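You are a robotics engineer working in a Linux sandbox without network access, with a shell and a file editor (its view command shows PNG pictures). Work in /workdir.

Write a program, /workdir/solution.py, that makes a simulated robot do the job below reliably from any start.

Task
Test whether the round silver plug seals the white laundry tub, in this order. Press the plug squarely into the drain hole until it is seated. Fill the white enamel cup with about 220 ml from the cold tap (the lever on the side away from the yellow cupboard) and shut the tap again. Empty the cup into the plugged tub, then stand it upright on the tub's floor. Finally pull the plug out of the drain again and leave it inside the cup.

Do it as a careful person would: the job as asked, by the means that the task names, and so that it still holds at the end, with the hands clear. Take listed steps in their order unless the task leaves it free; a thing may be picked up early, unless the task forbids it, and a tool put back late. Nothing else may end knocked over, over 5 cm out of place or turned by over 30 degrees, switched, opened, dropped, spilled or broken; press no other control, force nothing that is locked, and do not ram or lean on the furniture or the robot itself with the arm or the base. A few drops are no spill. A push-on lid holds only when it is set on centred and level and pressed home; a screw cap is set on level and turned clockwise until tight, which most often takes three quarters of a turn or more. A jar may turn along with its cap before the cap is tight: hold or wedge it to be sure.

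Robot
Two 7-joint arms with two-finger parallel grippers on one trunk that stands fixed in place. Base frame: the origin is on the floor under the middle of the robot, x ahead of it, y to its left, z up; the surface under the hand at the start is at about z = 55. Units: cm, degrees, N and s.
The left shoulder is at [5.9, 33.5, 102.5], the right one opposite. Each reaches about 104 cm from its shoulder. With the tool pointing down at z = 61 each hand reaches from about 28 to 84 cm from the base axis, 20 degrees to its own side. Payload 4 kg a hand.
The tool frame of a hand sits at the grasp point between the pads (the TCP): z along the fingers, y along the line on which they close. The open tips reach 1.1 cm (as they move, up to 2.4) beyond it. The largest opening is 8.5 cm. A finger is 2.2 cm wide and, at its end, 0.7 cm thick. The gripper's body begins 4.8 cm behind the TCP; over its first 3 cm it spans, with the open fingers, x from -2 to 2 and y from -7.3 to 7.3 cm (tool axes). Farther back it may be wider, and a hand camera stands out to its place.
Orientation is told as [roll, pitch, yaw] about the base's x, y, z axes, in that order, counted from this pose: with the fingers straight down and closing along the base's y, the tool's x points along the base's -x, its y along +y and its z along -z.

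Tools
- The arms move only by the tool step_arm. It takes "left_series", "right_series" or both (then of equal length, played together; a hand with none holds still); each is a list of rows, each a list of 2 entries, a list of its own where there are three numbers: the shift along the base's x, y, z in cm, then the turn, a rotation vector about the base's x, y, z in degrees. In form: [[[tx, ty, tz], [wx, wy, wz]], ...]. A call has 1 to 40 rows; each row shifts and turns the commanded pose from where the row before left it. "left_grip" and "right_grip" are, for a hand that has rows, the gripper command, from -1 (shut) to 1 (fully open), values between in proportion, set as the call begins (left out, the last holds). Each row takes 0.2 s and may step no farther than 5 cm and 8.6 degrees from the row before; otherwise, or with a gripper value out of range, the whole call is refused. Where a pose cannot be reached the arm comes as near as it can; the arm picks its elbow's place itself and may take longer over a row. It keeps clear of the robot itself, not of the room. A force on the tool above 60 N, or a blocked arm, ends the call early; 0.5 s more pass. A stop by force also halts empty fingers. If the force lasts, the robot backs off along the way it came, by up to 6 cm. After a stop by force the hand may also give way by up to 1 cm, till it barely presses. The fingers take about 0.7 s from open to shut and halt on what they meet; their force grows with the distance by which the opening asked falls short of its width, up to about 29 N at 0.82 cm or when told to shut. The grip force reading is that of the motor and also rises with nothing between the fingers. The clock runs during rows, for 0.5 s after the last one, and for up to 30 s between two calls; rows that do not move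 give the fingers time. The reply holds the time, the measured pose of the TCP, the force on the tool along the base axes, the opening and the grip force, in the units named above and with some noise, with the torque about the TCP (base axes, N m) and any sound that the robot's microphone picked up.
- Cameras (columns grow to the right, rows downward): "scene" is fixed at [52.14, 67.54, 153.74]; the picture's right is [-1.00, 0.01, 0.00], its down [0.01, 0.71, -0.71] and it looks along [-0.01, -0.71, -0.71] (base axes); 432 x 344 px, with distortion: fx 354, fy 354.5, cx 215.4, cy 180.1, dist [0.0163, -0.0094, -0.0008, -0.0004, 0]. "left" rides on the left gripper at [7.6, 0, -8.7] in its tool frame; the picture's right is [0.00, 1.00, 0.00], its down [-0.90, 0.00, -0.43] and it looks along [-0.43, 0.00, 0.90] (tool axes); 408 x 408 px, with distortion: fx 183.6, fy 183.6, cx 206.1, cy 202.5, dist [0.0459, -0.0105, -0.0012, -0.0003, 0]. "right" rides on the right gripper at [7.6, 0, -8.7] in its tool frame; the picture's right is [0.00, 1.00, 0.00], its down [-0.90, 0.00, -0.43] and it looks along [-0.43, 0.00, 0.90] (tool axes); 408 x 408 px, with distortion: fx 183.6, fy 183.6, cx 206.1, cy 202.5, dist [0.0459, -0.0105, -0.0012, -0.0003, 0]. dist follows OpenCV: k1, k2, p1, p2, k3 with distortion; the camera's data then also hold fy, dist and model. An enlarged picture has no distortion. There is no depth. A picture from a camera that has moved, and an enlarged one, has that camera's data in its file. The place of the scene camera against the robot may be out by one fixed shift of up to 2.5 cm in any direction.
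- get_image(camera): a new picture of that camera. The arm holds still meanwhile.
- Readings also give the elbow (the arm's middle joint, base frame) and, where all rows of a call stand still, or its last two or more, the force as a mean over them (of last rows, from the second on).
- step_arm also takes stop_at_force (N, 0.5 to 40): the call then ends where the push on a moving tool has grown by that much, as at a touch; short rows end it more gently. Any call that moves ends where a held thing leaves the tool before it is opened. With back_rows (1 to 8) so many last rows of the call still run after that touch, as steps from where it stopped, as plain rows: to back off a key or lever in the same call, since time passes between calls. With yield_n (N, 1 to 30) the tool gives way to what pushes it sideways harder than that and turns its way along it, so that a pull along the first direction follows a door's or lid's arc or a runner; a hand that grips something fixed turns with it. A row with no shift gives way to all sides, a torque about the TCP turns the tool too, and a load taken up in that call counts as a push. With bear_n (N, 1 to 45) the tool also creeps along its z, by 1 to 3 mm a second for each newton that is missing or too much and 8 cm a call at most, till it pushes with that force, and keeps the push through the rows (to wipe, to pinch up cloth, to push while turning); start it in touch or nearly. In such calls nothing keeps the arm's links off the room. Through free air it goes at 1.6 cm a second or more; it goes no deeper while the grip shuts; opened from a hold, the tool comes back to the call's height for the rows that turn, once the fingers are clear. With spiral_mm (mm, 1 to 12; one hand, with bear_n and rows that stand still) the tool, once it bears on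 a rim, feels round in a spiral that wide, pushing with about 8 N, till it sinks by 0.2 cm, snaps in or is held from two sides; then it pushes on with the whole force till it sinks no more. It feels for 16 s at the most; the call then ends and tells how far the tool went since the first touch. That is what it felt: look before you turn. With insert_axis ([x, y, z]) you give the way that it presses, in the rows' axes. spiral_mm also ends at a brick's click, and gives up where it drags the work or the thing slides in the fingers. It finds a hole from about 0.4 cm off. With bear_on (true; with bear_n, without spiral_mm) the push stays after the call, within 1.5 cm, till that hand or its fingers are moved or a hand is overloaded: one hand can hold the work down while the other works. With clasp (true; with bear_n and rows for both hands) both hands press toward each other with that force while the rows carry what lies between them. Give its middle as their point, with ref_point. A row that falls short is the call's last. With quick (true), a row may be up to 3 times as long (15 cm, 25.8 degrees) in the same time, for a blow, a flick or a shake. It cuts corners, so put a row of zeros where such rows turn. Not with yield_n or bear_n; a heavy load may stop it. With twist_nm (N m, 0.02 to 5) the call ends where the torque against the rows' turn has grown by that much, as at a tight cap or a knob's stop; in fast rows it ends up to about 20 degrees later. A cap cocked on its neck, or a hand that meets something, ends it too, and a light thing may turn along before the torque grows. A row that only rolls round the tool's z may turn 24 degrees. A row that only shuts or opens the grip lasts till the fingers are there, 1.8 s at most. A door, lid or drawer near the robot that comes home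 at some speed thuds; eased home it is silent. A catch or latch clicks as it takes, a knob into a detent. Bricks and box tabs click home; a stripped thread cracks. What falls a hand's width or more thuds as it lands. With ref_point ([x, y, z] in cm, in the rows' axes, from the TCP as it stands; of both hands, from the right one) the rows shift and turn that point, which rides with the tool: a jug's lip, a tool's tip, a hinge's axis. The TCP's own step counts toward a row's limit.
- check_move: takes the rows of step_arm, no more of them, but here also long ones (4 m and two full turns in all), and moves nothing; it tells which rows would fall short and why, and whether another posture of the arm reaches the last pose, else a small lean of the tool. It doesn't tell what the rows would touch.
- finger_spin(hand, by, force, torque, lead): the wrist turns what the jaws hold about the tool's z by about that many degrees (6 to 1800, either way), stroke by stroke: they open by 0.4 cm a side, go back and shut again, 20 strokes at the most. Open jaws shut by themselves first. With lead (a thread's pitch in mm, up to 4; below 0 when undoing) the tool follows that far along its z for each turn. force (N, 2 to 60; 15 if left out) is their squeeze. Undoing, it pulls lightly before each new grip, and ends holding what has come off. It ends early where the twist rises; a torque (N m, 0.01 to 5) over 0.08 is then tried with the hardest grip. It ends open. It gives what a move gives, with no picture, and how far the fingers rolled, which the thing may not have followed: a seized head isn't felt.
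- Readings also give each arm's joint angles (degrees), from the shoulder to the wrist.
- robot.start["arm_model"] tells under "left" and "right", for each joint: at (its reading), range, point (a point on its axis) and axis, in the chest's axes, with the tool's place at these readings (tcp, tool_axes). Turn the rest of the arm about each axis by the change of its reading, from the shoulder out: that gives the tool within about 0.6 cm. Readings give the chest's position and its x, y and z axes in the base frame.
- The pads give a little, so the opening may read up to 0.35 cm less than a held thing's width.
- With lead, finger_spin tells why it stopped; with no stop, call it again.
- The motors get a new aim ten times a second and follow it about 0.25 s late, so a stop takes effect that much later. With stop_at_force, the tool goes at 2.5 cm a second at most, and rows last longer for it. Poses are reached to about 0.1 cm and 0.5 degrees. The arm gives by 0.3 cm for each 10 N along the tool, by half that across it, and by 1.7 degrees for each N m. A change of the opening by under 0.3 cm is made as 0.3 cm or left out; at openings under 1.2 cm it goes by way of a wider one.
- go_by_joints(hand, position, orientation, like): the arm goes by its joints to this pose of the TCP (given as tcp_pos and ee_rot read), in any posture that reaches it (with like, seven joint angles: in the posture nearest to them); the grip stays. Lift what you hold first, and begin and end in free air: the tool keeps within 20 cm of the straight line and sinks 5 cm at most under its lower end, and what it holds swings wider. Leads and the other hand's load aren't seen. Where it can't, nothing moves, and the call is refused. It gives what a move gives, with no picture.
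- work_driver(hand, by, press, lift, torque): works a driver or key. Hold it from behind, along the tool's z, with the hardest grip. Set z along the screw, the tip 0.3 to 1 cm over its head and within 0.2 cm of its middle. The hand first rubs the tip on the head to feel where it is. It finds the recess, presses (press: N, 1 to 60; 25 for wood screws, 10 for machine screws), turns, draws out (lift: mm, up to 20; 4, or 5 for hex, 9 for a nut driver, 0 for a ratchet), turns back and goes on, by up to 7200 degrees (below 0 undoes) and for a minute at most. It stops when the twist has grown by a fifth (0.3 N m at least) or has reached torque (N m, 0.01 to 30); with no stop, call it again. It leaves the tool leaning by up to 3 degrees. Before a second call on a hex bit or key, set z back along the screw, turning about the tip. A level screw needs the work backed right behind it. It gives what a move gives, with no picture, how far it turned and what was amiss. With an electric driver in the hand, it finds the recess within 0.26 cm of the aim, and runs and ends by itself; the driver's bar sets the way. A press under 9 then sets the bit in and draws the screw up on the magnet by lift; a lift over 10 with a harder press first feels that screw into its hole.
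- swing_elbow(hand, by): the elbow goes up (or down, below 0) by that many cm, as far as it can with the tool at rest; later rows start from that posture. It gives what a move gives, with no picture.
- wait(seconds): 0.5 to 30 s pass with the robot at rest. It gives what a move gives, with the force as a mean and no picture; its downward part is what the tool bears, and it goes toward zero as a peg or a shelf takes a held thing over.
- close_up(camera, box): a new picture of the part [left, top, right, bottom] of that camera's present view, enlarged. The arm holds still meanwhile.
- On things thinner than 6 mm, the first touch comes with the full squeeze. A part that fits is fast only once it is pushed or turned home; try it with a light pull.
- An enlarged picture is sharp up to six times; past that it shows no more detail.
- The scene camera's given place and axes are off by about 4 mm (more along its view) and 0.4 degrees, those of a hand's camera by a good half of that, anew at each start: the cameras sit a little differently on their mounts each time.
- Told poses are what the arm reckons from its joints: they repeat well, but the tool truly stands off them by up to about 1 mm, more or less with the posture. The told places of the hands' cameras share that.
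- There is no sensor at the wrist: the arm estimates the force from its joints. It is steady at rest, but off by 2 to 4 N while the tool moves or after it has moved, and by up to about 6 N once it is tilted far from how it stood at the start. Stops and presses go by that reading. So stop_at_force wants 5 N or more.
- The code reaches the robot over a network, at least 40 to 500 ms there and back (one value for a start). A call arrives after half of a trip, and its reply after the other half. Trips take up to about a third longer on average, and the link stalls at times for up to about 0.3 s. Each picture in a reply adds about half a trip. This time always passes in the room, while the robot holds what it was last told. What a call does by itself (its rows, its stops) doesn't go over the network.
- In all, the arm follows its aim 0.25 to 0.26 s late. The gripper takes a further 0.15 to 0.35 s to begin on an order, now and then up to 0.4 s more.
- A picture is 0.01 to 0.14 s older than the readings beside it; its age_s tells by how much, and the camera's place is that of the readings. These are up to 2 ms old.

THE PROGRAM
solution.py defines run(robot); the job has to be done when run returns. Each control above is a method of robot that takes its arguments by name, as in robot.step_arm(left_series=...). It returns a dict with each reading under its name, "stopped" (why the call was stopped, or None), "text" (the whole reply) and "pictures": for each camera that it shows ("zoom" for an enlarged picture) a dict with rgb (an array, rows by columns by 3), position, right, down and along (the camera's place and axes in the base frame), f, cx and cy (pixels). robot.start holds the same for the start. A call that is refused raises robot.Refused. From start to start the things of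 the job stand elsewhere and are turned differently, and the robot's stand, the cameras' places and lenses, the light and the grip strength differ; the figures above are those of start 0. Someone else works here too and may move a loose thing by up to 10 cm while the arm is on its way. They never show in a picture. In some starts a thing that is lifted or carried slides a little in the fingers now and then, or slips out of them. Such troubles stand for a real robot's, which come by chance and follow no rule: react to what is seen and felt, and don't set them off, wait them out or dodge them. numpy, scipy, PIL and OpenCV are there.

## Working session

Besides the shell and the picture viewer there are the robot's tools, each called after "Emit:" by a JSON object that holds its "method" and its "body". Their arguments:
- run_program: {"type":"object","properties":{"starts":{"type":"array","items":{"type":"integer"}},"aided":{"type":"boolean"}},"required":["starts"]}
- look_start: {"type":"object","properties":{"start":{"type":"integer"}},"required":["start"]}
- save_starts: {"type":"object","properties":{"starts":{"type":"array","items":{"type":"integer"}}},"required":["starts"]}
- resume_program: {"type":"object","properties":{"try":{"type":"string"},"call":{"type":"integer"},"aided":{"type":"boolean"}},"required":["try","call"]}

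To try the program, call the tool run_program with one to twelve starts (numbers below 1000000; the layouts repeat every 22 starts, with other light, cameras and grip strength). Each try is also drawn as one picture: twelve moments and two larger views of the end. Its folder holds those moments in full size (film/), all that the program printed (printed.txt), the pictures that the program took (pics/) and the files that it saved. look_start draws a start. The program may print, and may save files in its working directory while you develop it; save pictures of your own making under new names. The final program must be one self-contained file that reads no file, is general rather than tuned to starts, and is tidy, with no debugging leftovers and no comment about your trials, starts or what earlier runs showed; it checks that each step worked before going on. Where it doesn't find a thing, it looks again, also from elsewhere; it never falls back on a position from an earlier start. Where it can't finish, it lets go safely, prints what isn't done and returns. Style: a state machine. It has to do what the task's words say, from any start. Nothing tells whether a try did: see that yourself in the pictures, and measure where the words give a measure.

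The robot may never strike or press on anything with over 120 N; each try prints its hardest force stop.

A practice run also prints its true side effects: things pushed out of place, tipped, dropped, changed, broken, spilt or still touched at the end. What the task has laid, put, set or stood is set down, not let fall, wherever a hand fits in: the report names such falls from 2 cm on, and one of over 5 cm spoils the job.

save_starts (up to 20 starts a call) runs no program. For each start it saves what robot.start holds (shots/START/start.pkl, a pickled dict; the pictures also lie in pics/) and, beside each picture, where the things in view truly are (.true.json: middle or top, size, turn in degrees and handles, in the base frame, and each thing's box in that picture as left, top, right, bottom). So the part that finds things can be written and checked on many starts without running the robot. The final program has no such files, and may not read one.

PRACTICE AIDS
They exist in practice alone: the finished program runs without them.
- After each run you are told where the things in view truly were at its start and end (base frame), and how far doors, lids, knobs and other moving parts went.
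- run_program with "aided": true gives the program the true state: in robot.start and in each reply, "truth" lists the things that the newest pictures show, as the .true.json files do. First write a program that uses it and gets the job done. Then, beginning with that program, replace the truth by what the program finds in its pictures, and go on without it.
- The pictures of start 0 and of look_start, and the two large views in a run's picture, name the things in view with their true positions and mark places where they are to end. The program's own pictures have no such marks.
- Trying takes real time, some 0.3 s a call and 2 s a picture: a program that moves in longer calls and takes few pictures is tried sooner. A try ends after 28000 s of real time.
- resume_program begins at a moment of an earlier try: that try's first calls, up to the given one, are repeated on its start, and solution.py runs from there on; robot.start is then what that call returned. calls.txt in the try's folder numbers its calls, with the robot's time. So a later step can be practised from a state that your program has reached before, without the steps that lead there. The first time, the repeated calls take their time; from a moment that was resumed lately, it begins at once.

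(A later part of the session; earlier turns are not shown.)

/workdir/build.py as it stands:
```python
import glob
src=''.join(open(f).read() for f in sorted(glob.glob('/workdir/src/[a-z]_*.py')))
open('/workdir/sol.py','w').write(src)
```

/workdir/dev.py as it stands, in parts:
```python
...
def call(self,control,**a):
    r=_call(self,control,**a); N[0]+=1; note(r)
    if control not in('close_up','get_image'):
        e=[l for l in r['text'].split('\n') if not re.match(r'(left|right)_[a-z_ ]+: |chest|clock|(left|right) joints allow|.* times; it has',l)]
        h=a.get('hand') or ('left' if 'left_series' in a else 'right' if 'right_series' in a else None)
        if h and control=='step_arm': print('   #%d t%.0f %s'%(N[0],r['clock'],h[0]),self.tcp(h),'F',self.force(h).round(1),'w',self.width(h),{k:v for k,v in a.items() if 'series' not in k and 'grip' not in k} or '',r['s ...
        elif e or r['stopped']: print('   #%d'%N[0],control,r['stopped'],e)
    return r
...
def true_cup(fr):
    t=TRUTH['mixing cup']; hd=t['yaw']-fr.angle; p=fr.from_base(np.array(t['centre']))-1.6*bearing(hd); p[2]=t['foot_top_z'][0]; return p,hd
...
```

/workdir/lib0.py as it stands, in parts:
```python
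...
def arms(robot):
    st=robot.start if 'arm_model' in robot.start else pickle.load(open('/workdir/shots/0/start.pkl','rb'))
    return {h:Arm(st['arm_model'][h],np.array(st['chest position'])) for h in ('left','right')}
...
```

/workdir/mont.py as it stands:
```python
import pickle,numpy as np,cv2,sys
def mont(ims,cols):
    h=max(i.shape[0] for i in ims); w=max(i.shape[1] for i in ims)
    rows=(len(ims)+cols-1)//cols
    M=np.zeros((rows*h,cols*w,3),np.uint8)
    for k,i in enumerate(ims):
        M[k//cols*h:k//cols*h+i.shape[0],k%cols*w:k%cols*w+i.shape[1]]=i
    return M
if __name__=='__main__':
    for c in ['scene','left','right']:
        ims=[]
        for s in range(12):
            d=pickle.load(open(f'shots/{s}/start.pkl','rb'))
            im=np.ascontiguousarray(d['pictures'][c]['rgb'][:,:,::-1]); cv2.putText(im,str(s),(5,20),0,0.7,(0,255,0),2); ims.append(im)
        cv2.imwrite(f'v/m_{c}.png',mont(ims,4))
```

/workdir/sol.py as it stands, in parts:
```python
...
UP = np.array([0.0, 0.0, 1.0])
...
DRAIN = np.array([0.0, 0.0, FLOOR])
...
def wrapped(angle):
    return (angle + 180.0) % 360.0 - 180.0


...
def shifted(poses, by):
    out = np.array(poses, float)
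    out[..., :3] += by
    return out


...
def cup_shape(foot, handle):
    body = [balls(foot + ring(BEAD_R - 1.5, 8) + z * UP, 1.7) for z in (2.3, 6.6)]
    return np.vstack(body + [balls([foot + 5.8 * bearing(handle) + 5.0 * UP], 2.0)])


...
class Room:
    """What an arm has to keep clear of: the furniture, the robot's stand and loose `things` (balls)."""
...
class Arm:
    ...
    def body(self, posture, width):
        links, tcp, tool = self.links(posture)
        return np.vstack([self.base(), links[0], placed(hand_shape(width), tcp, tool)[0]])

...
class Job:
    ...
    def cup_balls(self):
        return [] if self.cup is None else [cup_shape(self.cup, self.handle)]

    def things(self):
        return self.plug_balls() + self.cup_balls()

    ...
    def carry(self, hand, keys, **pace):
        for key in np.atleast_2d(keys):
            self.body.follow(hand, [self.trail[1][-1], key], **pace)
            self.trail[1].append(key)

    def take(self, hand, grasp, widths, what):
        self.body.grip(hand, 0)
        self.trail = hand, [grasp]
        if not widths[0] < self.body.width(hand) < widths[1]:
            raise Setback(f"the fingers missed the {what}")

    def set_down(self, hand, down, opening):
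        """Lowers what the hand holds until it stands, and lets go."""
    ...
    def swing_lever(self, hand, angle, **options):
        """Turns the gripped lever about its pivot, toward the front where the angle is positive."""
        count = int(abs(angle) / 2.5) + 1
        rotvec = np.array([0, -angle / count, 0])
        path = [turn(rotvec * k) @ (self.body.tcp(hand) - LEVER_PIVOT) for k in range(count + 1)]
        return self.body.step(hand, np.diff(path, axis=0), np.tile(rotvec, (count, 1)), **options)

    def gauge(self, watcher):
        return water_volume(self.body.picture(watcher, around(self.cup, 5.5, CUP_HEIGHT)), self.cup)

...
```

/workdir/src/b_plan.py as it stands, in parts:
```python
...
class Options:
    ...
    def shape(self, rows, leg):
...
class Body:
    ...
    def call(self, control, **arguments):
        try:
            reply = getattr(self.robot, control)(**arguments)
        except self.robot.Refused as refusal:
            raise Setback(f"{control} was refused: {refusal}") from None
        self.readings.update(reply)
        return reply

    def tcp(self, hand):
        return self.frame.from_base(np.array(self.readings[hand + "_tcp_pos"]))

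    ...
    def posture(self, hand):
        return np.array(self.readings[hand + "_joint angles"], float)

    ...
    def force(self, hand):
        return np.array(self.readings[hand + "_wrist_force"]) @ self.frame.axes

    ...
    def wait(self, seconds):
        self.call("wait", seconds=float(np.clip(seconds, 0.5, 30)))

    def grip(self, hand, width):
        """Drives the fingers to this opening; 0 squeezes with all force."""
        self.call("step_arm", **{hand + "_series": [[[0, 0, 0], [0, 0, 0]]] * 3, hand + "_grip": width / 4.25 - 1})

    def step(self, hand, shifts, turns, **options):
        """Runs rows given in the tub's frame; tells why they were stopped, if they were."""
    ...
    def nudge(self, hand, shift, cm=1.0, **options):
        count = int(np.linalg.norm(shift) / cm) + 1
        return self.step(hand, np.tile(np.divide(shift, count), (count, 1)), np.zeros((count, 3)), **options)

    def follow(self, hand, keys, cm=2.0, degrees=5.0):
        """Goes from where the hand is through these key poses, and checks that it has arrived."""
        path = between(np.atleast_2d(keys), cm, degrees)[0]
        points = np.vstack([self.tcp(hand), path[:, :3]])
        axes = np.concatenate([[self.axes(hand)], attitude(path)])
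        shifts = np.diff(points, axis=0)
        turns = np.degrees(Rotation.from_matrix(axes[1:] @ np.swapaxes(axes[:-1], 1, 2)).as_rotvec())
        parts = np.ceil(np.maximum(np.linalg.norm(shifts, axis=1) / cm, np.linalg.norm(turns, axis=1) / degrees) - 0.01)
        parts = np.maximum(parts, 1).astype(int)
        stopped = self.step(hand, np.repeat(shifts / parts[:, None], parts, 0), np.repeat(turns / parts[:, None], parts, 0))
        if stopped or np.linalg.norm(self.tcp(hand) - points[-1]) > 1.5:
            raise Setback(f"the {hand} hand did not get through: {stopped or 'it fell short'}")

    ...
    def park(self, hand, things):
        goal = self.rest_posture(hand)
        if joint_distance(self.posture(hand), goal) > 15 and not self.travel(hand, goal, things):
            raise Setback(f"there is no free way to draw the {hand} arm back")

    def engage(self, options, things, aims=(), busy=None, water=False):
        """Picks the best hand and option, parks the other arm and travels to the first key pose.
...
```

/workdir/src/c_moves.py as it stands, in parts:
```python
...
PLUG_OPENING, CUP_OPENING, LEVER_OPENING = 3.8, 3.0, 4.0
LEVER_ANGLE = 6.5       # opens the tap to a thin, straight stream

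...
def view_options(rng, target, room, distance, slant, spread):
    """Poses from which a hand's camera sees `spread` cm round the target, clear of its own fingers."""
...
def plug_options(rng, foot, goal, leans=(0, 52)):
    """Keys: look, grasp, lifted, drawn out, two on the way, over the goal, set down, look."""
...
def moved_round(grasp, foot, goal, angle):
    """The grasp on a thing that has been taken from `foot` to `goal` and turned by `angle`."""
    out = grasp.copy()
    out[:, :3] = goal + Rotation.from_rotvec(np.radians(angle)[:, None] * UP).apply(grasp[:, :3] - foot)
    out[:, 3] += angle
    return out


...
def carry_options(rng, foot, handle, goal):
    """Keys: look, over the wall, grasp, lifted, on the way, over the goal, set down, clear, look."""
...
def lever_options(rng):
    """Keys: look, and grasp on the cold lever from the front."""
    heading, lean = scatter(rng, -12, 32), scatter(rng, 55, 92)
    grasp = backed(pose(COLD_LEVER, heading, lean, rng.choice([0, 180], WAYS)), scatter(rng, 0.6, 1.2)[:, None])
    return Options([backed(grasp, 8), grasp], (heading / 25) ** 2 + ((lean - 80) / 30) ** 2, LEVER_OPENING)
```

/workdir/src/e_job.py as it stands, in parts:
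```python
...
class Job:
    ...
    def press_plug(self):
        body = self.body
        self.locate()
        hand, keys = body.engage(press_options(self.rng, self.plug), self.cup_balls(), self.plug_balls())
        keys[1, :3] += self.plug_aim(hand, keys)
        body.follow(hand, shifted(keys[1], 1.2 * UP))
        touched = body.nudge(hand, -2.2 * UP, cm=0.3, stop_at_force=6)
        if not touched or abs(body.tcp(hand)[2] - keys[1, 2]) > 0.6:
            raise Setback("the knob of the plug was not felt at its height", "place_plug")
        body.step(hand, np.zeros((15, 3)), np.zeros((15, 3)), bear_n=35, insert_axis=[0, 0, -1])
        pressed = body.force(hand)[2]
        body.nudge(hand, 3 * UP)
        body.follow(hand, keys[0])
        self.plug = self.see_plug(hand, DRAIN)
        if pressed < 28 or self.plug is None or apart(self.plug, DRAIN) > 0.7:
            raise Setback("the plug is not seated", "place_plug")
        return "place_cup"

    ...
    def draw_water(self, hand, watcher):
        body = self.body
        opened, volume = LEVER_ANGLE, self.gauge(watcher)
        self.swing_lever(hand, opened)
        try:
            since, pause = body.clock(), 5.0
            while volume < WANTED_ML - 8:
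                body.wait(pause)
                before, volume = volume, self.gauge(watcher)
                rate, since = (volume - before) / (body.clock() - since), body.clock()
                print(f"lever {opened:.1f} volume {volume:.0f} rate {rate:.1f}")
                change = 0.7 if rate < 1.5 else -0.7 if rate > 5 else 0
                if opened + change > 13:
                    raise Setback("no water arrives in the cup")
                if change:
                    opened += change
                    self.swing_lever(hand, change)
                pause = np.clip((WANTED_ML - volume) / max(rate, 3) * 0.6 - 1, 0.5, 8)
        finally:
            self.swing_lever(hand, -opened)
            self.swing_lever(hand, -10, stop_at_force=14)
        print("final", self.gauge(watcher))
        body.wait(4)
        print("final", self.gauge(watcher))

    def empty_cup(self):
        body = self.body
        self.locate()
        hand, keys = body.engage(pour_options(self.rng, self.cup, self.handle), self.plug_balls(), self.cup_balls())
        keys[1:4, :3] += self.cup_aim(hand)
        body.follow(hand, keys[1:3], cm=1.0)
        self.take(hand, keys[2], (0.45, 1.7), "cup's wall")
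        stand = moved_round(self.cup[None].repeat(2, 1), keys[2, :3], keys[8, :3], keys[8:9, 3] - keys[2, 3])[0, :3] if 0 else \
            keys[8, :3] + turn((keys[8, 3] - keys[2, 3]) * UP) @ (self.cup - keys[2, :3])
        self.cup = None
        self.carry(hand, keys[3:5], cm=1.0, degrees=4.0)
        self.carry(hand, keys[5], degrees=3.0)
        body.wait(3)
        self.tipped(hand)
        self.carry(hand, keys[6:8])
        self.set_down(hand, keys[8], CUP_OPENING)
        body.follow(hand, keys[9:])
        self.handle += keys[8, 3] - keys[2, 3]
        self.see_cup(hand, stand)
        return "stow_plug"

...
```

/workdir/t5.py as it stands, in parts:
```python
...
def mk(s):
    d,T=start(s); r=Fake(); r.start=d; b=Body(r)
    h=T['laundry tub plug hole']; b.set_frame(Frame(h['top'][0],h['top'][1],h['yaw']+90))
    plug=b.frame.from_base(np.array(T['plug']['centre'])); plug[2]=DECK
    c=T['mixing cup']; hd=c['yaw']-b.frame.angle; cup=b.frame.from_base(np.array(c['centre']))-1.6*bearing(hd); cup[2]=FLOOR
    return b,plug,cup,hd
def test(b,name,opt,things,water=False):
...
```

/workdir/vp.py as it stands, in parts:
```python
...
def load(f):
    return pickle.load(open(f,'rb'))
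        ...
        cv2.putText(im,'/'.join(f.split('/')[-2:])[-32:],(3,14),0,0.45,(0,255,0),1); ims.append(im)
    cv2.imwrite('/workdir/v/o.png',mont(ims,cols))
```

View /workdir/runs/017_start1/film.png

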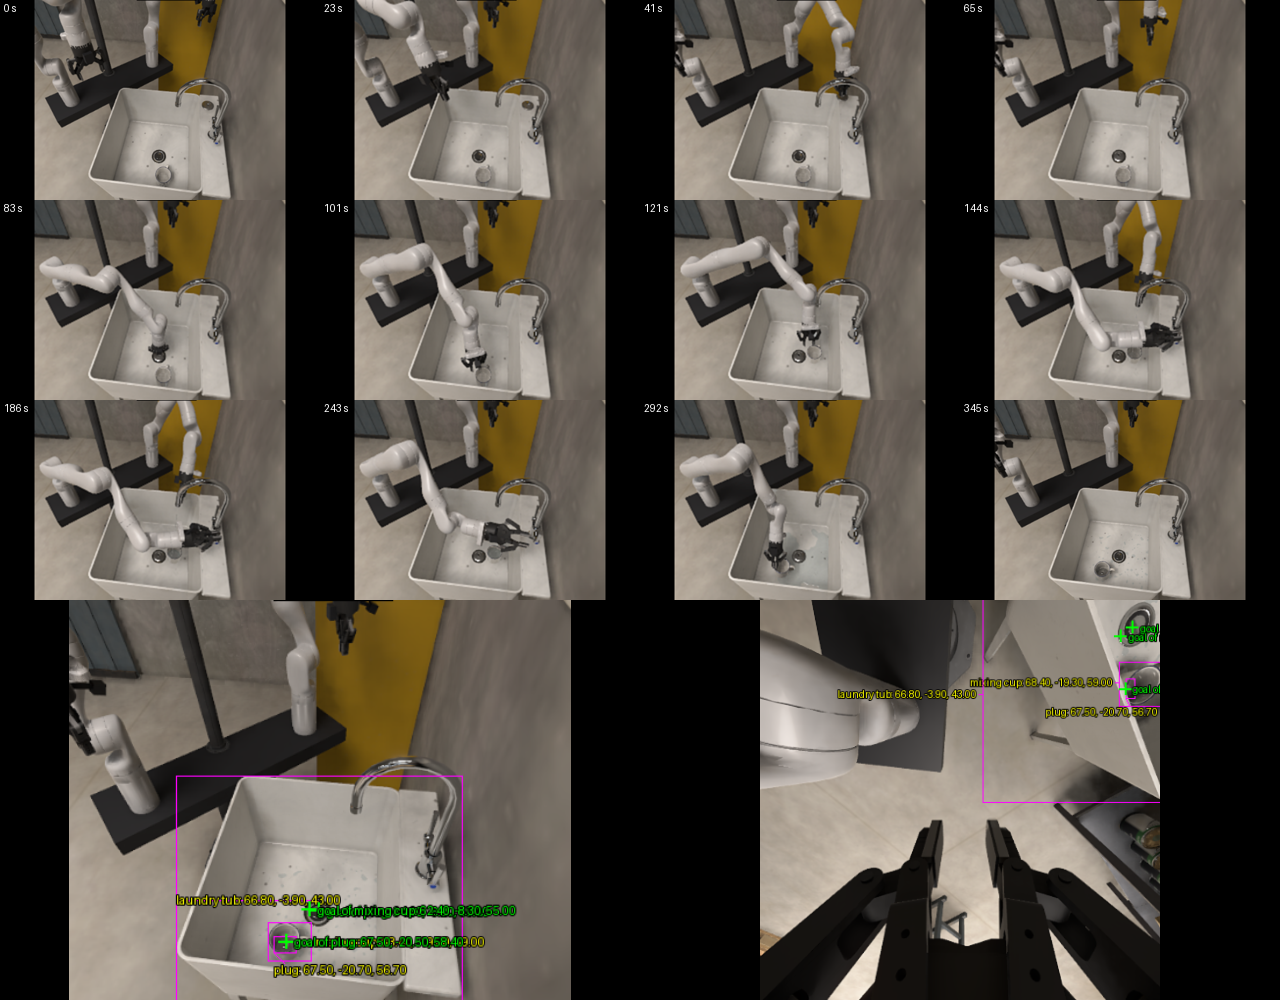

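```bash
cd /workdir/runs/017_start1; ls -l --time-style=full-iso *.pkl | awk '{print $7,$9}' | cut -c1-8,19-; ls -l --time-style=full-iso pics | awk '{print $7,$9}' | cut -c1-8,19- | grep png | tr '\n' ' '; ls -l --time-style=full-iso solution.py film.png printed.txt
```

```text
06:09:26 006_floor.pkl
06:09:31 008_deck.pkl
06:09:54 015_plug.pkl
06:10:26 023_held.pkl
06:10:46 030_plug.pkl
06:11:17 040_plug.pkl
06:11:39 046_plug.pkl
06:12:05 050_cup.pkl
06:12:47 061_cup.pkl
06:13:22 070_cup.pkl
06:13:30 073_water.pkl
06:14:00 076_water.pkl
06:14:32 079_water.pkl
06:15:06 082_water.pkl
06:15:32 084_water.pkl
06:15:55 086_water.pkl
06:16:19 088_water.pkl
06:16:42 090_water.pkl
06:17:05 092_water.pkl
06:17:16 094_water.pkl
06:17:21 096_water.pkl
06:17:29 099_water.pkl
06:17:38 101_water.pkl
06:18:16 110_cup.pkl
06:21:02 118_tipped.pkl
06:21:56 127_cup.pkl
06:22:25 131_plug.pkl
06:22:56 136_held.pkl
06:22:58 137_cup.pkl
06:23:31 142_cup.pkl
00:00:00 000_left.png 00:00:00 000_right.png 00:00:00 000_scene.png 00:00:00 008_zoom.png 00:00:00 010_zoom.png 00:00:00 019_zoom.png 00:00:00 030_zoom.png 00:00:00 039_zoom.png 00:00:00 052_zoom.png 00:00:00 059_zoom.png 00:00:00 065_zoom.png 00:00:00 079_zoom.png 00:00:00 091_zoom.png 00:00:00 094_zoom.png 00:00:00 098_zoom.png 00:00:00 102_zoom.png 00:00:00 106_zoom.png 00:00:00 108_zoom.png 00:00:00 111_zoom.png 00:00:00 113_zoom.png 00:00:00 116_zoom.png 00:00:00 118_zoom.png 00:00:00 121_zoom.png 00:00:00 123_zoom.png 00:00:00 126_zoom.png 00:00:00 128_zoom.png 00:00:00 139_zoom.png 00:00:00 149_zoom.png 00:00:00 159_zoom.png 00:00:00 164_zoom.png 00:00:00 169_zoom.png 00:00:00 170_zoom.png 00:00:00 176_zoom.png -rw-r--r-- 1 agent agent 1082073 1970-01-01 00:00:00.000000000 +0000 film.png
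-rw-r--r-- 1 agent agent    9423 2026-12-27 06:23:31.741192382 +0000 printed.txt
-rw-r--r-- 1 agent agent    1997 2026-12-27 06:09:08.764642572 +0000 solution.py
```

```bash
cd /workdir; cat > vk.py <<'E'
import sys,pickle,cv2,numpy as np
from mont import mont
cols=int(sys.argv[1]); size=int(sys.argv[2]); ims=[]
for f in sys.argv[3:]:
    d=pickle.load(open(f,'rb')); im=np.ascontiguousarray(d['data']['rgb'][:,:,::-1])
    k=size/max(im.shape[:2]); im=cv2.resize(im,None,fx=k,fy=k,interpolation=cv2.INTER_CUBIC if k>1 else cv2.INTER_AREA)
    cv2.putText(im,'/'.join(f.split('/')[-2:])[-32:-4],(3,14),0,0.45,(0,255,0),1); ims.append(im)
cv2.imwrite('/workdir/v/o.png',mont(ims,cols))
E
python3 vk.py 6 320 $(ls runs/017_start1/*.pkl | grep -v water) runs/017_start1/{076,079,086,101}_water.pkl
```

```text
(no output)
```

View /workdir/v/o.png

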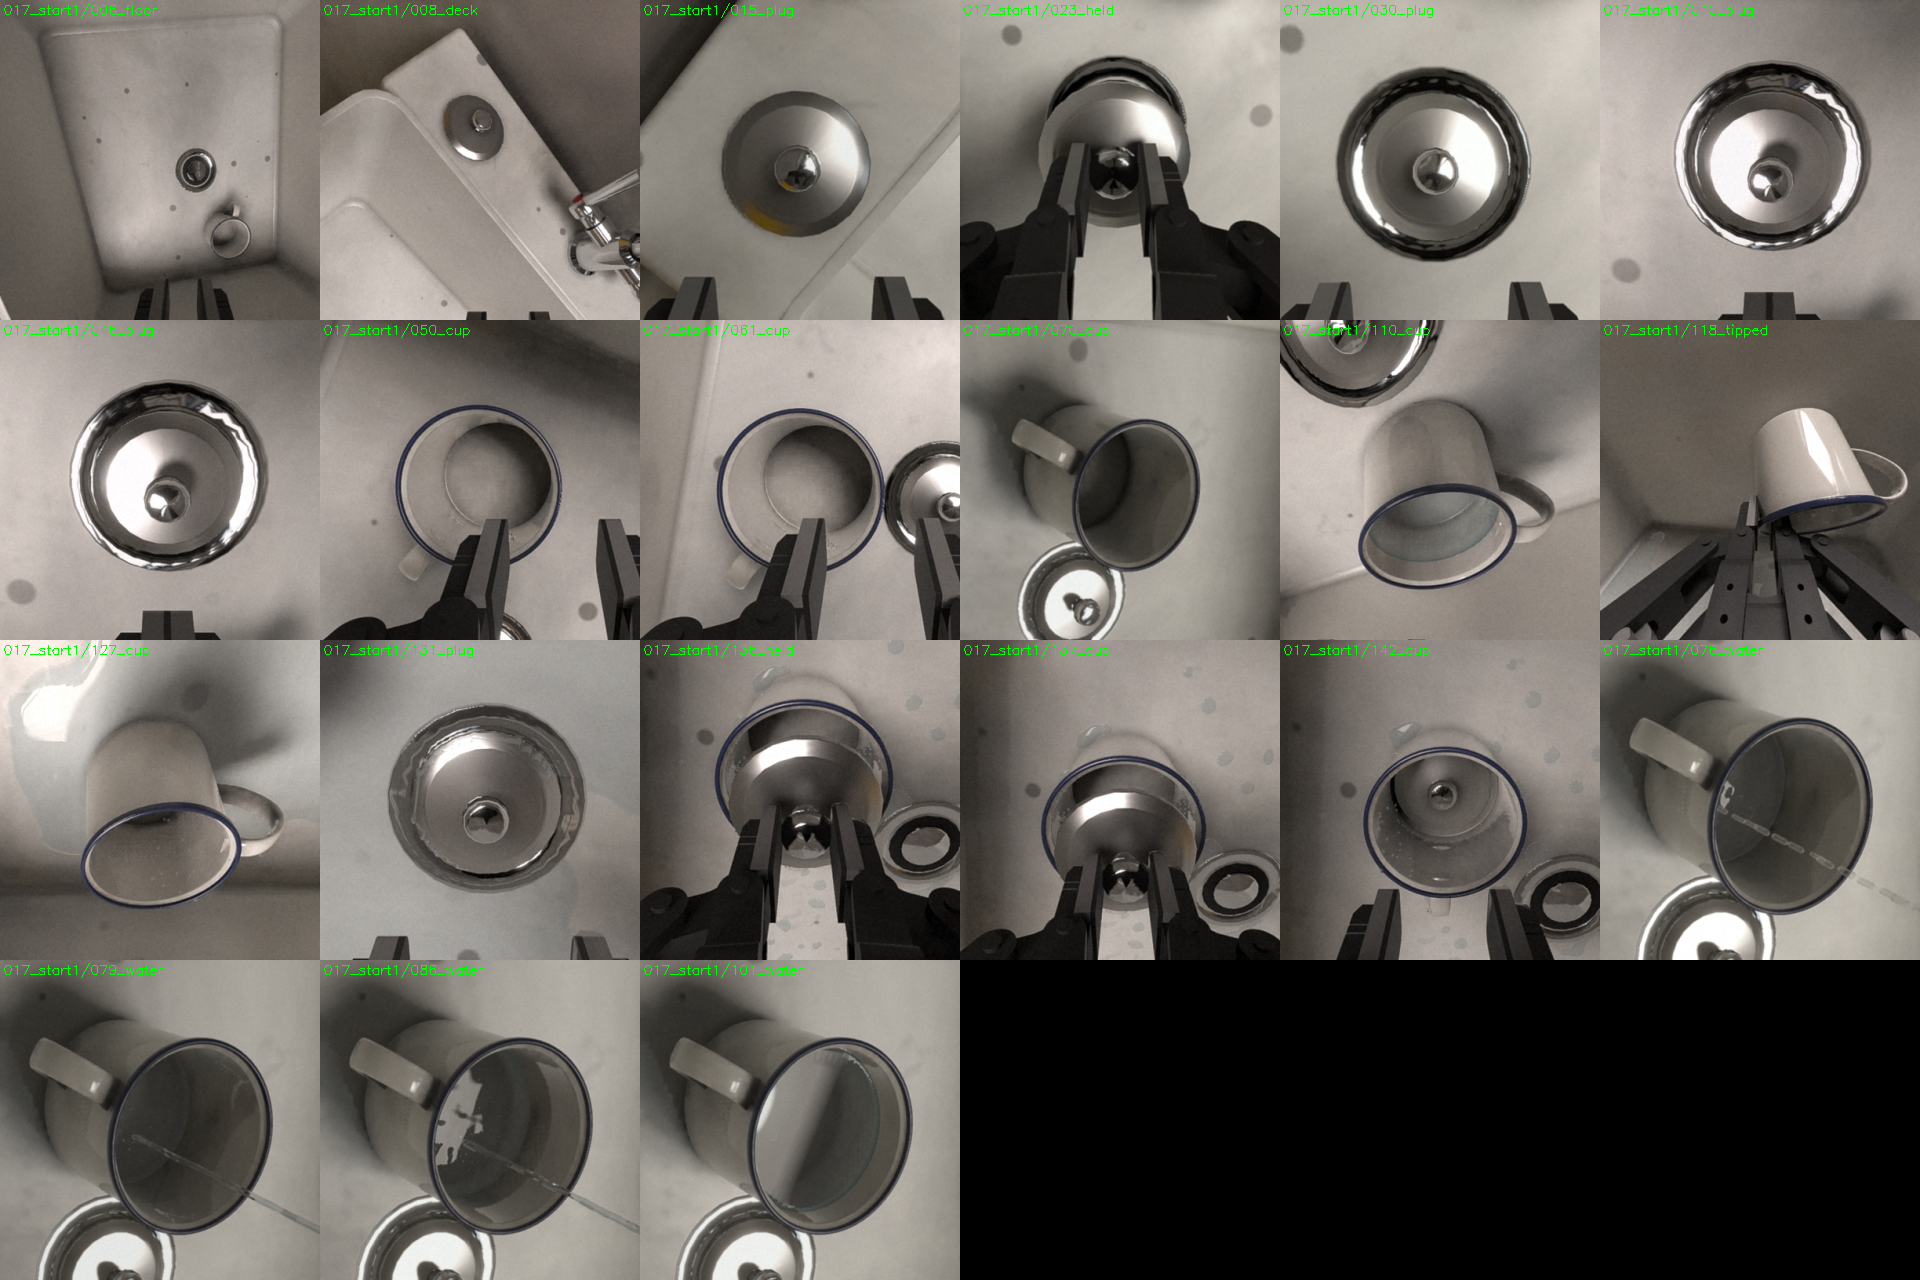

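```bash
cd /workdir; cp solution.py aided.py; cat > solution.py <<'E'
import sys; sys.path.insert(0,'/workdir')
from aided import *
def run(robot):
    j=Job(robot); b=j.body; j.find_tub(); j.cup,j.handle=true_cup(b.frame); j.cup[2]=FLOOR
    b.park('right',[])
    o=carry_options(j.rng,j.cup,j.handle,FILL_SPOT); o.cost+=np.where((o.keys[:,6,4]<22)|(np.abs(wrapped(o.keys[:,6,3]+80))>30),np.inf,0)
    hand,keys=b.engage(o,[],j.cup_balls(),busy=('right',b.arms['right'].body(b.posture('right'),4)),water=False)
    b.follow(hand,keys[1:3],cm=1.0); j.take(hand,keys[2],(0.45,1.7),'c'); j.carry(hand,keys[3:6],cm=1.2); j.carry(hand,shifted(keys[6],2.0*UP))
    lv,lk=b.engage(lever_options(j.rng),[],busy=(hand,b.arms[hand].body(b.posture(hand),1)),water=True)
    b.follow(lv,lk[1],cm=1); b.grip(lv,0)
    def weigh(tag,s=4):
        r=b.call('wait',seconds=s); print(tag,r['clock'],r[hand+'_mean force'],r[hand+'_ft_torque'],b.tcp(hand)); return r[hand+'_mean force'][2]
    z0=np.mean([weigh('empty') for _ in range(3)])
    j.swing_lever(lv,8.0)
    for k in range(30):
        if abs(weigh('fill',3)-z0)>2.05: break
    j.swing_lever(lv,-8); j.swing_lever(lv,-10,stop_at_force=14); b.nudge(lv,[0.2,0,0])
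    weigh('x',2); z1=np.mean([weigh('full') for _ in range(3)]); print('ML',(z0-z1)/9.81*1000)
    b.grip(lv,4); b.follow(lv,lk[0])
    j.set_down(hand,keys[6],3.0); b.follow(hand,keys[7:]); j.see_cup(hand,FILL_SPOT)
    for k in range(2):
        o=view_options(j.rng,j.cup+CUP_HEIGHT*UP,Room(b.frame),(22,35),(30,44),4.5)
        w=b.engage(o,j.things(),busy=(lv,b.arms[lv].body(b.posture(lv),4)))[0]; j.see_cup(w,j.cup); print('gauge',j.gauge(w))
E
```

```text
(no output)
```

Emit:
{"method": "run_program", "body": {"starts": [3], "aided": true}}

```text
start 3: the program ran to its end; ended at 184 s after 66 calls; force stops 0; side effects: none; picture: runs/018_start3/film.png
truly, at the start (base frame, cm): plug middle [80.2, 12.9, 87.3], turned -152.0 degrees; laundry tub plug hole top [56.3, -5.0, 55.0], turned -90.0 degrees; mixing cup middle [68.0, -5.5, 59.0], turned -77.0 degrees; laundry tub middle [59.5, -5.0, 43.0], turned -90.0 degrees; laundry tub inside top [53.3, -5.0, 55.0], turned -90.0 degrees; tap spout middle [75.7, -5.0, 113.0], turned to 0.0 degrees (shut 0.0, open 60.0)
truly, at the end (base frame, cm): plug middle [80.2, 12.9, 87.3], turned -152.0 degrees; laundry tub plug hole top [56.3, -5.0, 55.0], turned -90.0 degrees; mixing cup middle [66.1, -6.6, 59.0], turned -81.0 degrees; laundry tub middle [59.5, -5.0, 43.0], turned -90.0 degrees; laundry tub inside top [53.3, -5.0, 55.0], turned -90.0 degrees; cold tap middle [83.5, -11.3, 93.1], turned to 0.0 degrees (shut 0.0, open 85.0); tap spout middle [75.7, -5.0, 113.0], turned to 0.0 degrees (shut 0.0, open 60.0); hot tap middle [83.5, 1.4, 93.1], turned to 0.0 degrees (shut 0.0, open 85.0)
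truly, parts that move: tap spout turns from 0 (shut) to 60 (open) degrees: 0 at the start, 0 to 0 on the way, 0 at the end; hot tap turns from 0 (shut) to 85 (open) degrees: 0 at the start, 0 to 0 on the way, 0 at the end; cold tap turns from 0 (shut) to 85 (open) degrees: -0 at the start, -0 to 10.6 on the way, 0 at the end
 -0.1] [ 6.09  0.83 64.75]
fill 105.5 [-0.37, 1.39, -3.98] [-0.08, 0.08, -0.1] [ 6.09  0.83 64.75]
fill 109.3 [-0.33, 1.37, -4.09] [-0.07, 0.11, -0.11] [ 6.09  0.83 64.74]
fill 113.2 [-0.29, 1.39, -4.14] [-0.03, 0.09, -0.11] [ 6.09  0.83 64.74]
fill 117.0 [-0.24, 1.42, -4.25] [-0.07, 0.12, -0.11] [ 6.1   0.83 64.69]
fill 120.9 [-0.22, 1.45, -4.43] [-0.05, 0.12, -0.12] [ 6.1   0.83 64.69]
fill 124.8 [-0.2, 1.43, -4.61] [-0.06, 0.13, -0.12] [ 6.1   0.83 64.68]
fill 128.6 [-0.21, 1.42, -4.78] [-0.05, 0.13, -0.11] [ 6.1   0.83 64.68]
fill 132.5 [-0.25, 1.41, -5.03] [-0.04, 0.11, -0.11] [ 6.1   0.83 64.67]
fill 136.3 [-0.28, 1.43, -5.25] [-0.05, 0.13, -0.11] [ 6.1   0.83 64.67]
   #44 t138 r [25.93 -7.38 97.56] F [-7.9  0.2 -1.1] w 1.44   
   #45 t140 r [26.59 -7.34 97.71] F [-19.1  -2.3   1. ] w 1.41 {'stop_at_force': 14}  
   #46 t141 r [26.6  -7.34 97.71] F [-22.7  -3.4   1. ] w 1.41   
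x 143.8 [-0.14, 1.57, -5.15] [-0.09, 0.13, -0.14] [ 6.06  0.82 64.7 ]
full 148.6 [-0.16, 1.56, -5.21] [-0.1, 0.13, -0.13] [ 6.06  0.82 64.7 ]
full 153.5 [-0.23, 1.58, -5.24] [-0.09, 0.1, -0.12] [ 6.06  0.82 64.7 ]
full 158.3 [-0.24, 1.58, -5.24] [-0.07, 0.12, -0.14] [ 6.06  0.82 64.7 ]
ML 226.2996941896024
   #51 t161 r [26.61 -7.34 97.75] F [-1.8 -0.9  0.1] w 4.07   
   #52 t163 r [19.36 -9.51 99.12] F [-0.5 -0.3  0.1] w 4.07   
   #53 t164 l [ 6.03  0.84 64.22] F [ 0.   0.5 -4. ] w 0.78   
   #54 t166 l [ 6.13  0.89 63.5 ] F [-0.6  0.7 -2.3] w 0.78 {'stop_at_force': 6} stopped in row 6 (left hand): the force on the tool changed by as much as was asked; the commanded pose now lies on the row's line, as far along as the tool got ["stopped in row 6 (left hand): the force on the tool changed by as much as was asked; the commanded pose now lies on the row's line, as far along as the tool got"]
   #55 t168 l [ 6.01  0.87 63.48] F [ 0.   0.8 -0.9] w 3.03   
   #56 t169 l [ 5.98  0.89 64.96] F [-0.6  0.7 -2.7] w 3.03   
   #57 t171 l [ 6.22  2.54 72.38] F [-1.3  0.3 -1.4] w 3.03   
  cup [ 9.55 -0.02 55.  ] -81.0 0 guess [ 9.4  0.  55. ]
   #59 t174 l [ 6.25  2.54 72.34] F [-1.2 -0.2 -1.4] w 1.52   
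  engage left #61 cpu 0.2 key [ 4.51 -0.07 83.98 -3.37 23.93  5.01] q [ 45.  48.   7.  79.  16.  36. 136.]
  cup [ 9.55 -0.02 55.  ] -81.0 0 guess [ 9.55 -0.02 55.  ]
gauge 229.36139645328353
  engage left #64 cpu 0.2 key [  6.57   1.77  79.02 -11.35  27.34 -14.67] q [ 44.  51.  10.  86.  14.  20. 126.]
  cup [ 9.55 -0.02 55.  ] -81.0 0 guess [ 9.55 -0.02 55.  ]
gauge 226.9722152402285
```

```bash
cd /workdir; grep -v '^   #' runs/018_start3/printed.txt | cut -c1-150; grep '#3[0-9]\|#2[0-9]' runs/018_start3/printed.txt | cut -c1-120;  python3 vk.py 4 400 runs/018_start3/*.pkl
```

```text
  engage left #6 cpu 1.0 key [  7.6    1.6   67.23 268.79  25.8  180.  ] q [ 20.  64.   1.  66. -36.  47.  96.]
  engage right #17 cpu 0.4 key [ 26.13  -7.47  97.68  14.05  80.5  180.  ] q [  0.  46. -23. 114.  -5. -59.  18.]
empty 47.9 [-0.35, 1.18, -3.0] [-0.09, 0.03, -0.09] [ 6.1   0.83 64.78]
empty 52.7 [-0.31, 1.2, -3.01] [-0.09, 0.03, -0.09] [ 6.1   0.83 64.78]
empty 57.6 [-0.25, 1.27, -3.02] [-0.09, 0.05, -0.11] [ 6.1   0.83 64.78]
fill 63.2 [-0.2, 1.29, -3.08] [-0.1, 0.07, -0.11] [ 6.1   0.83 64.78]
fill 67.0 [-0.18, 1.28, -3.16] [-0.08, 0.07, -0.11] [ 6.1   0.83 64.77]
fill 70.9 [-0.21, 1.32, -3.3] [-0.11, 0.08, -0.11] [ 6.09  0.83 64.77]
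fill 74.7 [-0.22, 1.35, -3.43] [-0.09, 0.08, -0.11] [ 6.09  0.83 64.77]
fill 78.5 [-0.21, 1.37, -3.54] [-0.09, 0.09, -0.11] [ 6.09  0.83 64.76]
fill 82.4 [-0.21, 1.37, -3.58] [-0.1, 0.09, -0.11] [ 6.09  0.83 64.76]
fill 86.2 [-0.25, 1.35, -3.65] [-0.07, 0.07, -0.1] [ 6.09  0.83 64.76]
fill 90.1 [-0.26, 1.34, -3.75] [-0.08, 0.07, -0.1] [ 6.09  0.83 64.76]
fill 94.0 [-0.28, 1.33, -3.79] [-0.08, 0.1, -0.11] [ 6.09  0.83 64.75]
fill 97.8 [-0.38, 1.34, -3.83] [-0.06, 0.08, -0.1] [ 6.09  0.83 64.75]
fill 101.6 [-0.39, 1.37, -3.9] [-0.08, 0.09, -0.1] [ 6.09  0.83 64.75]
fill 105.5 [-0.37, 1.39, -3.98] [-0.08, 0.08, -0.1] [ 6.09  0.83 64.75]
fill 109.3 [-0.33, 1.37, -4.09] [-0.07, 0.11, -0.11] [ 6.09  0.83 64.74]
fill 113.2 [-0.29, 1.39, -4.14] [-0.03, 0.09, -0.11] [ 6.09  0.83 64.74]
fill 117.0 [-0.24, 1.42, -4.25] [-0.07, 0.12, -0.11] [ 6.1   0.83 64.69]
fill 120.9 [-0.22, 1.45, -4.43] [-0.05, 0.12, -0.12] [ 6.1   0.83 64.69]
fill 124.8 [-0.2, 1.43, -4.61] [-0.06, 0.13, -0.12] [ 6.1   0.83 64.68]
fill 128.6 [-0.21, 1.42, -4.78] [-0.05, 0.13, -0.11] [ 6.1   0.83 64.68]
fill 132.5 [-0.25, 1.41, -5.03] [-0.04, 0.11, -0.11] [ 6.1   0.83 64.67]
fill 136.3 [-0.28, 1.43, -5.25] [-0.05, 0.13, -0.11] [ 6.1   0.83 64.67]
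x 143.8 [-0.14, 1.57, -5.15] [-0.09, 0.13, -0.14] [ 6.06  0.82 64.7 ]
full 148.6 [-0.16, 1.56, -5.21] [-0.1, 0.13, -0.13] [ 6.06  0.82 64.7 ]
full 153.5 [-0.23, 1.58, -5.24] [-0.09, 0.1, -0.12] [ 6.06  0.82 64.7 ]
full 158.3 [-0.24, 1.58, -5.24] [-0.07, 0.12, -0.14] [ 6.06  0.82 64.7 ]
ML 226.2996941896024
  cup [ 9.55 -0.02 55.  ] -81.0 0 guess [ 9.4  0.  55. ]
  engage left #61 cpu 0.2 key [ 4.51 -0.07 83.98 -3.37 23.93  5.01] q [ 45.  48.   7.  79.  16.  36. 136.]
  cup [ 9.55 -0.02 55.  ] -81.0 0 guess [ 9.55 -0.02 55.  ]
gauge 229.36139645328353
  engage left #64 cpu 0.2 key [  6.57   1.77  79.02 -11.35  27.34 -14.67] q [ 44.  51.  10.  86.  14.  20. 126.]
  cup [ 9.55 -0.02 55.  ] -81.0 0 guess [ 9.55 -0.02 55.  ]
gauge 226.9722152402285
   #23 t59 r [25.27 -7.47 97.41] F [ 3.   0.6 -0.1] w 1.48   
```

View /workdir/v/o.png

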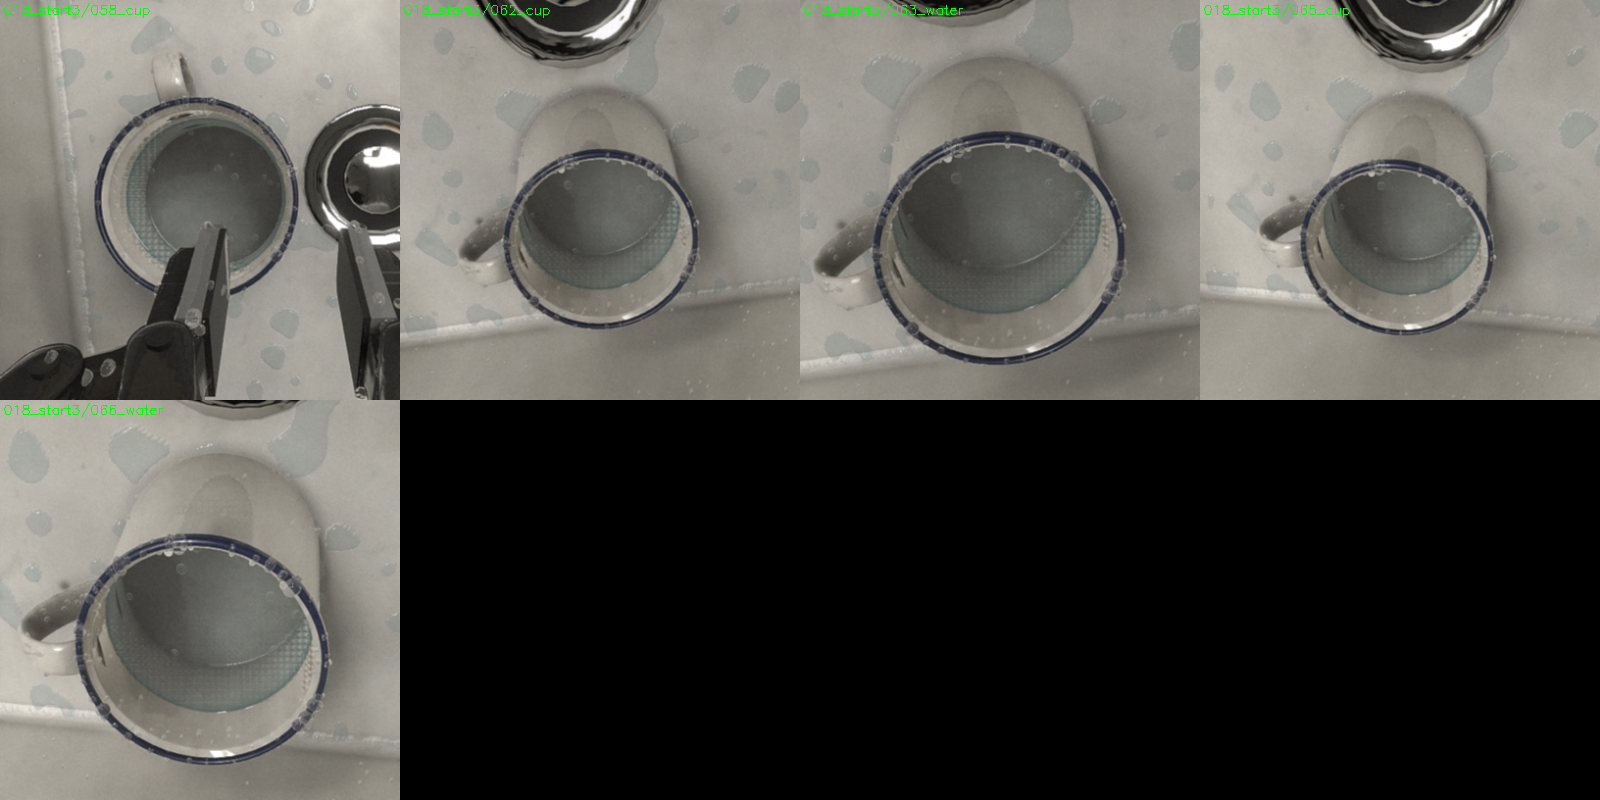

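```bash
cd /workdir; python3 - <<'E'
s=open('src/e_job.py').read()
s=s.replace('''            self.swing_lever(hand, -10, stop_at_force=14)
''','''            body.bear(hand, [1, 0, 0], 16)
''')
s=s.replace('''        body.step(hand, np.zeros((15, 3)), np.zeros((15, 3)), bear_n=35, insert_axis=[0, 0, -1])
        pressed = body.force(hand)[2]
''','''        pressed = body.bear(hand, -UP, 35, yield_n=5)
''')
s=s.replace('''        stand = moved_round(self.cup[None].repeat(2, 1), keys[2, :3], keys[8, :3], keys[8:9, 3] - keys[2, 3])[0, :3] if 0 else \\
            keys''','''        stand = keys''')
s=s.replace('''rate {rate:.1f}")''','''rate {rate:.1f}", body.tcp(hand), body.force(hand))''')
s=s.replace("        body.wait(4)\n","        body.wait(2)\n").replace("        body.wait(3)\n","        body.wait(2)\n")
open('src/e_job.py','w').write(s)
s=open('src/b_plan.py').read()
s=s.replace('''    def follow(self, hand''','''    def bear(self, hand, way, newtons, **options):
        """Pushes that way with this force for a moment; gives the force that was reached."""
        still = np.zeros((12, 3))
        self.step(hand, still, still, bear_n=newtons, insert_axis=(self.frame.axes @ way).tolist(), **options)
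        return -self.force(hand) @ way

    def follow(self, hand''')
open('src/b_plan.py','w').write(s)
s=open('src/c_moves.py').read()
s=s.replace("LEVER_ANGLE = 6.5 ","LEVER_ANGLE = 7.2 ")
open('src/c_moves.py','w').write(s)
s=open('dev.py').read()
s=s.replace("r['stopped'] or '',e or '')","(r['stopped'] or '')[:75],[x for x in e if x!=r['stopped']] or '')")
open('dev.py','w').write(s)
E
python3 build.py; cp aided.py solution.py; python3 - <<'E'
import sys; sys.path.insert(0,'/workdir')
from t5 import *
for s in (16,6,10,21,13,20,7,12):
    b,plug,cup,hd=mk(s); print(s,plug.round(1),cup.round(1),hd)
    test(b,'plug',plug_options(b.rng,plug,DRAIN),[cup_shape(cup,hd)])
E
```

```text
16 [23.3  5.8 86. ] [-12.4 -18.9  55. ] 37.0
  plug   5.8s l n=185 5.8 [-33, 26, 180] q[9, 42, -30, 65, 42, 62, -57] | r n=142 8.0 [-19, 30, 180] q[21, 58, -50, 44, 55, 64, -30]
6 [27.3  8.3 86. ] [-16.    3.5  55. ] 100.0
  plug   3.0s l n=28 8.4 [-75, 28, 0] q[-25, 50, -64, 72, -134, -55, -5] | r n=0 --
10 [23.8 14.7 86. ] [-20.7 -12.6  55. ] 29.0
  plug   5.7s l n=466 3.8 [-59, 21, 180] q[13, 39, 10, 63, -11, 58, 12] | r n=66 9.8 [-13, 36, 180] q[55, 58, 52, 46, -51, 54, 14]
21 [24.2 17.4 86. ] [-1.1  8.5 55. ] -166.0
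  plug   7.0s l n=138 6.0 [-36, 10, 180] q[13, 27, 83, 103, -33, 65, 25] | r n=0 --
13 [25.8  6.9 86. ] [ 1.5 -8.3 55. ] -77.0
  plug   2.4s l n=26 9.7 [-22, 35, 180] q[37, 51, 50, 60, -56, 53, 35] | r n=0 --
20 [28.6  7.3 86. ] [ -2.6 -12.1  55. ] 146.0
  plug   1.4s l n=0 -- | r n=0 --
7 [29.2 11.7 86. ] [-11.5 -17.9  55. ] -207.0
  plug   3.4s l n=167 5.5 [-43, 23, 0] q[-13, 48, -48, 59, 46, 66, 147] | r n=0 --
12 [28.8 10.7 86. ] [-19.6   0.4  55. ] -23.0
  plug   3.3s l n=115 6.8 [-52, 25, 0] q[-18, 47, -60, 72, 54, 61, 145] | r n=0 --
```

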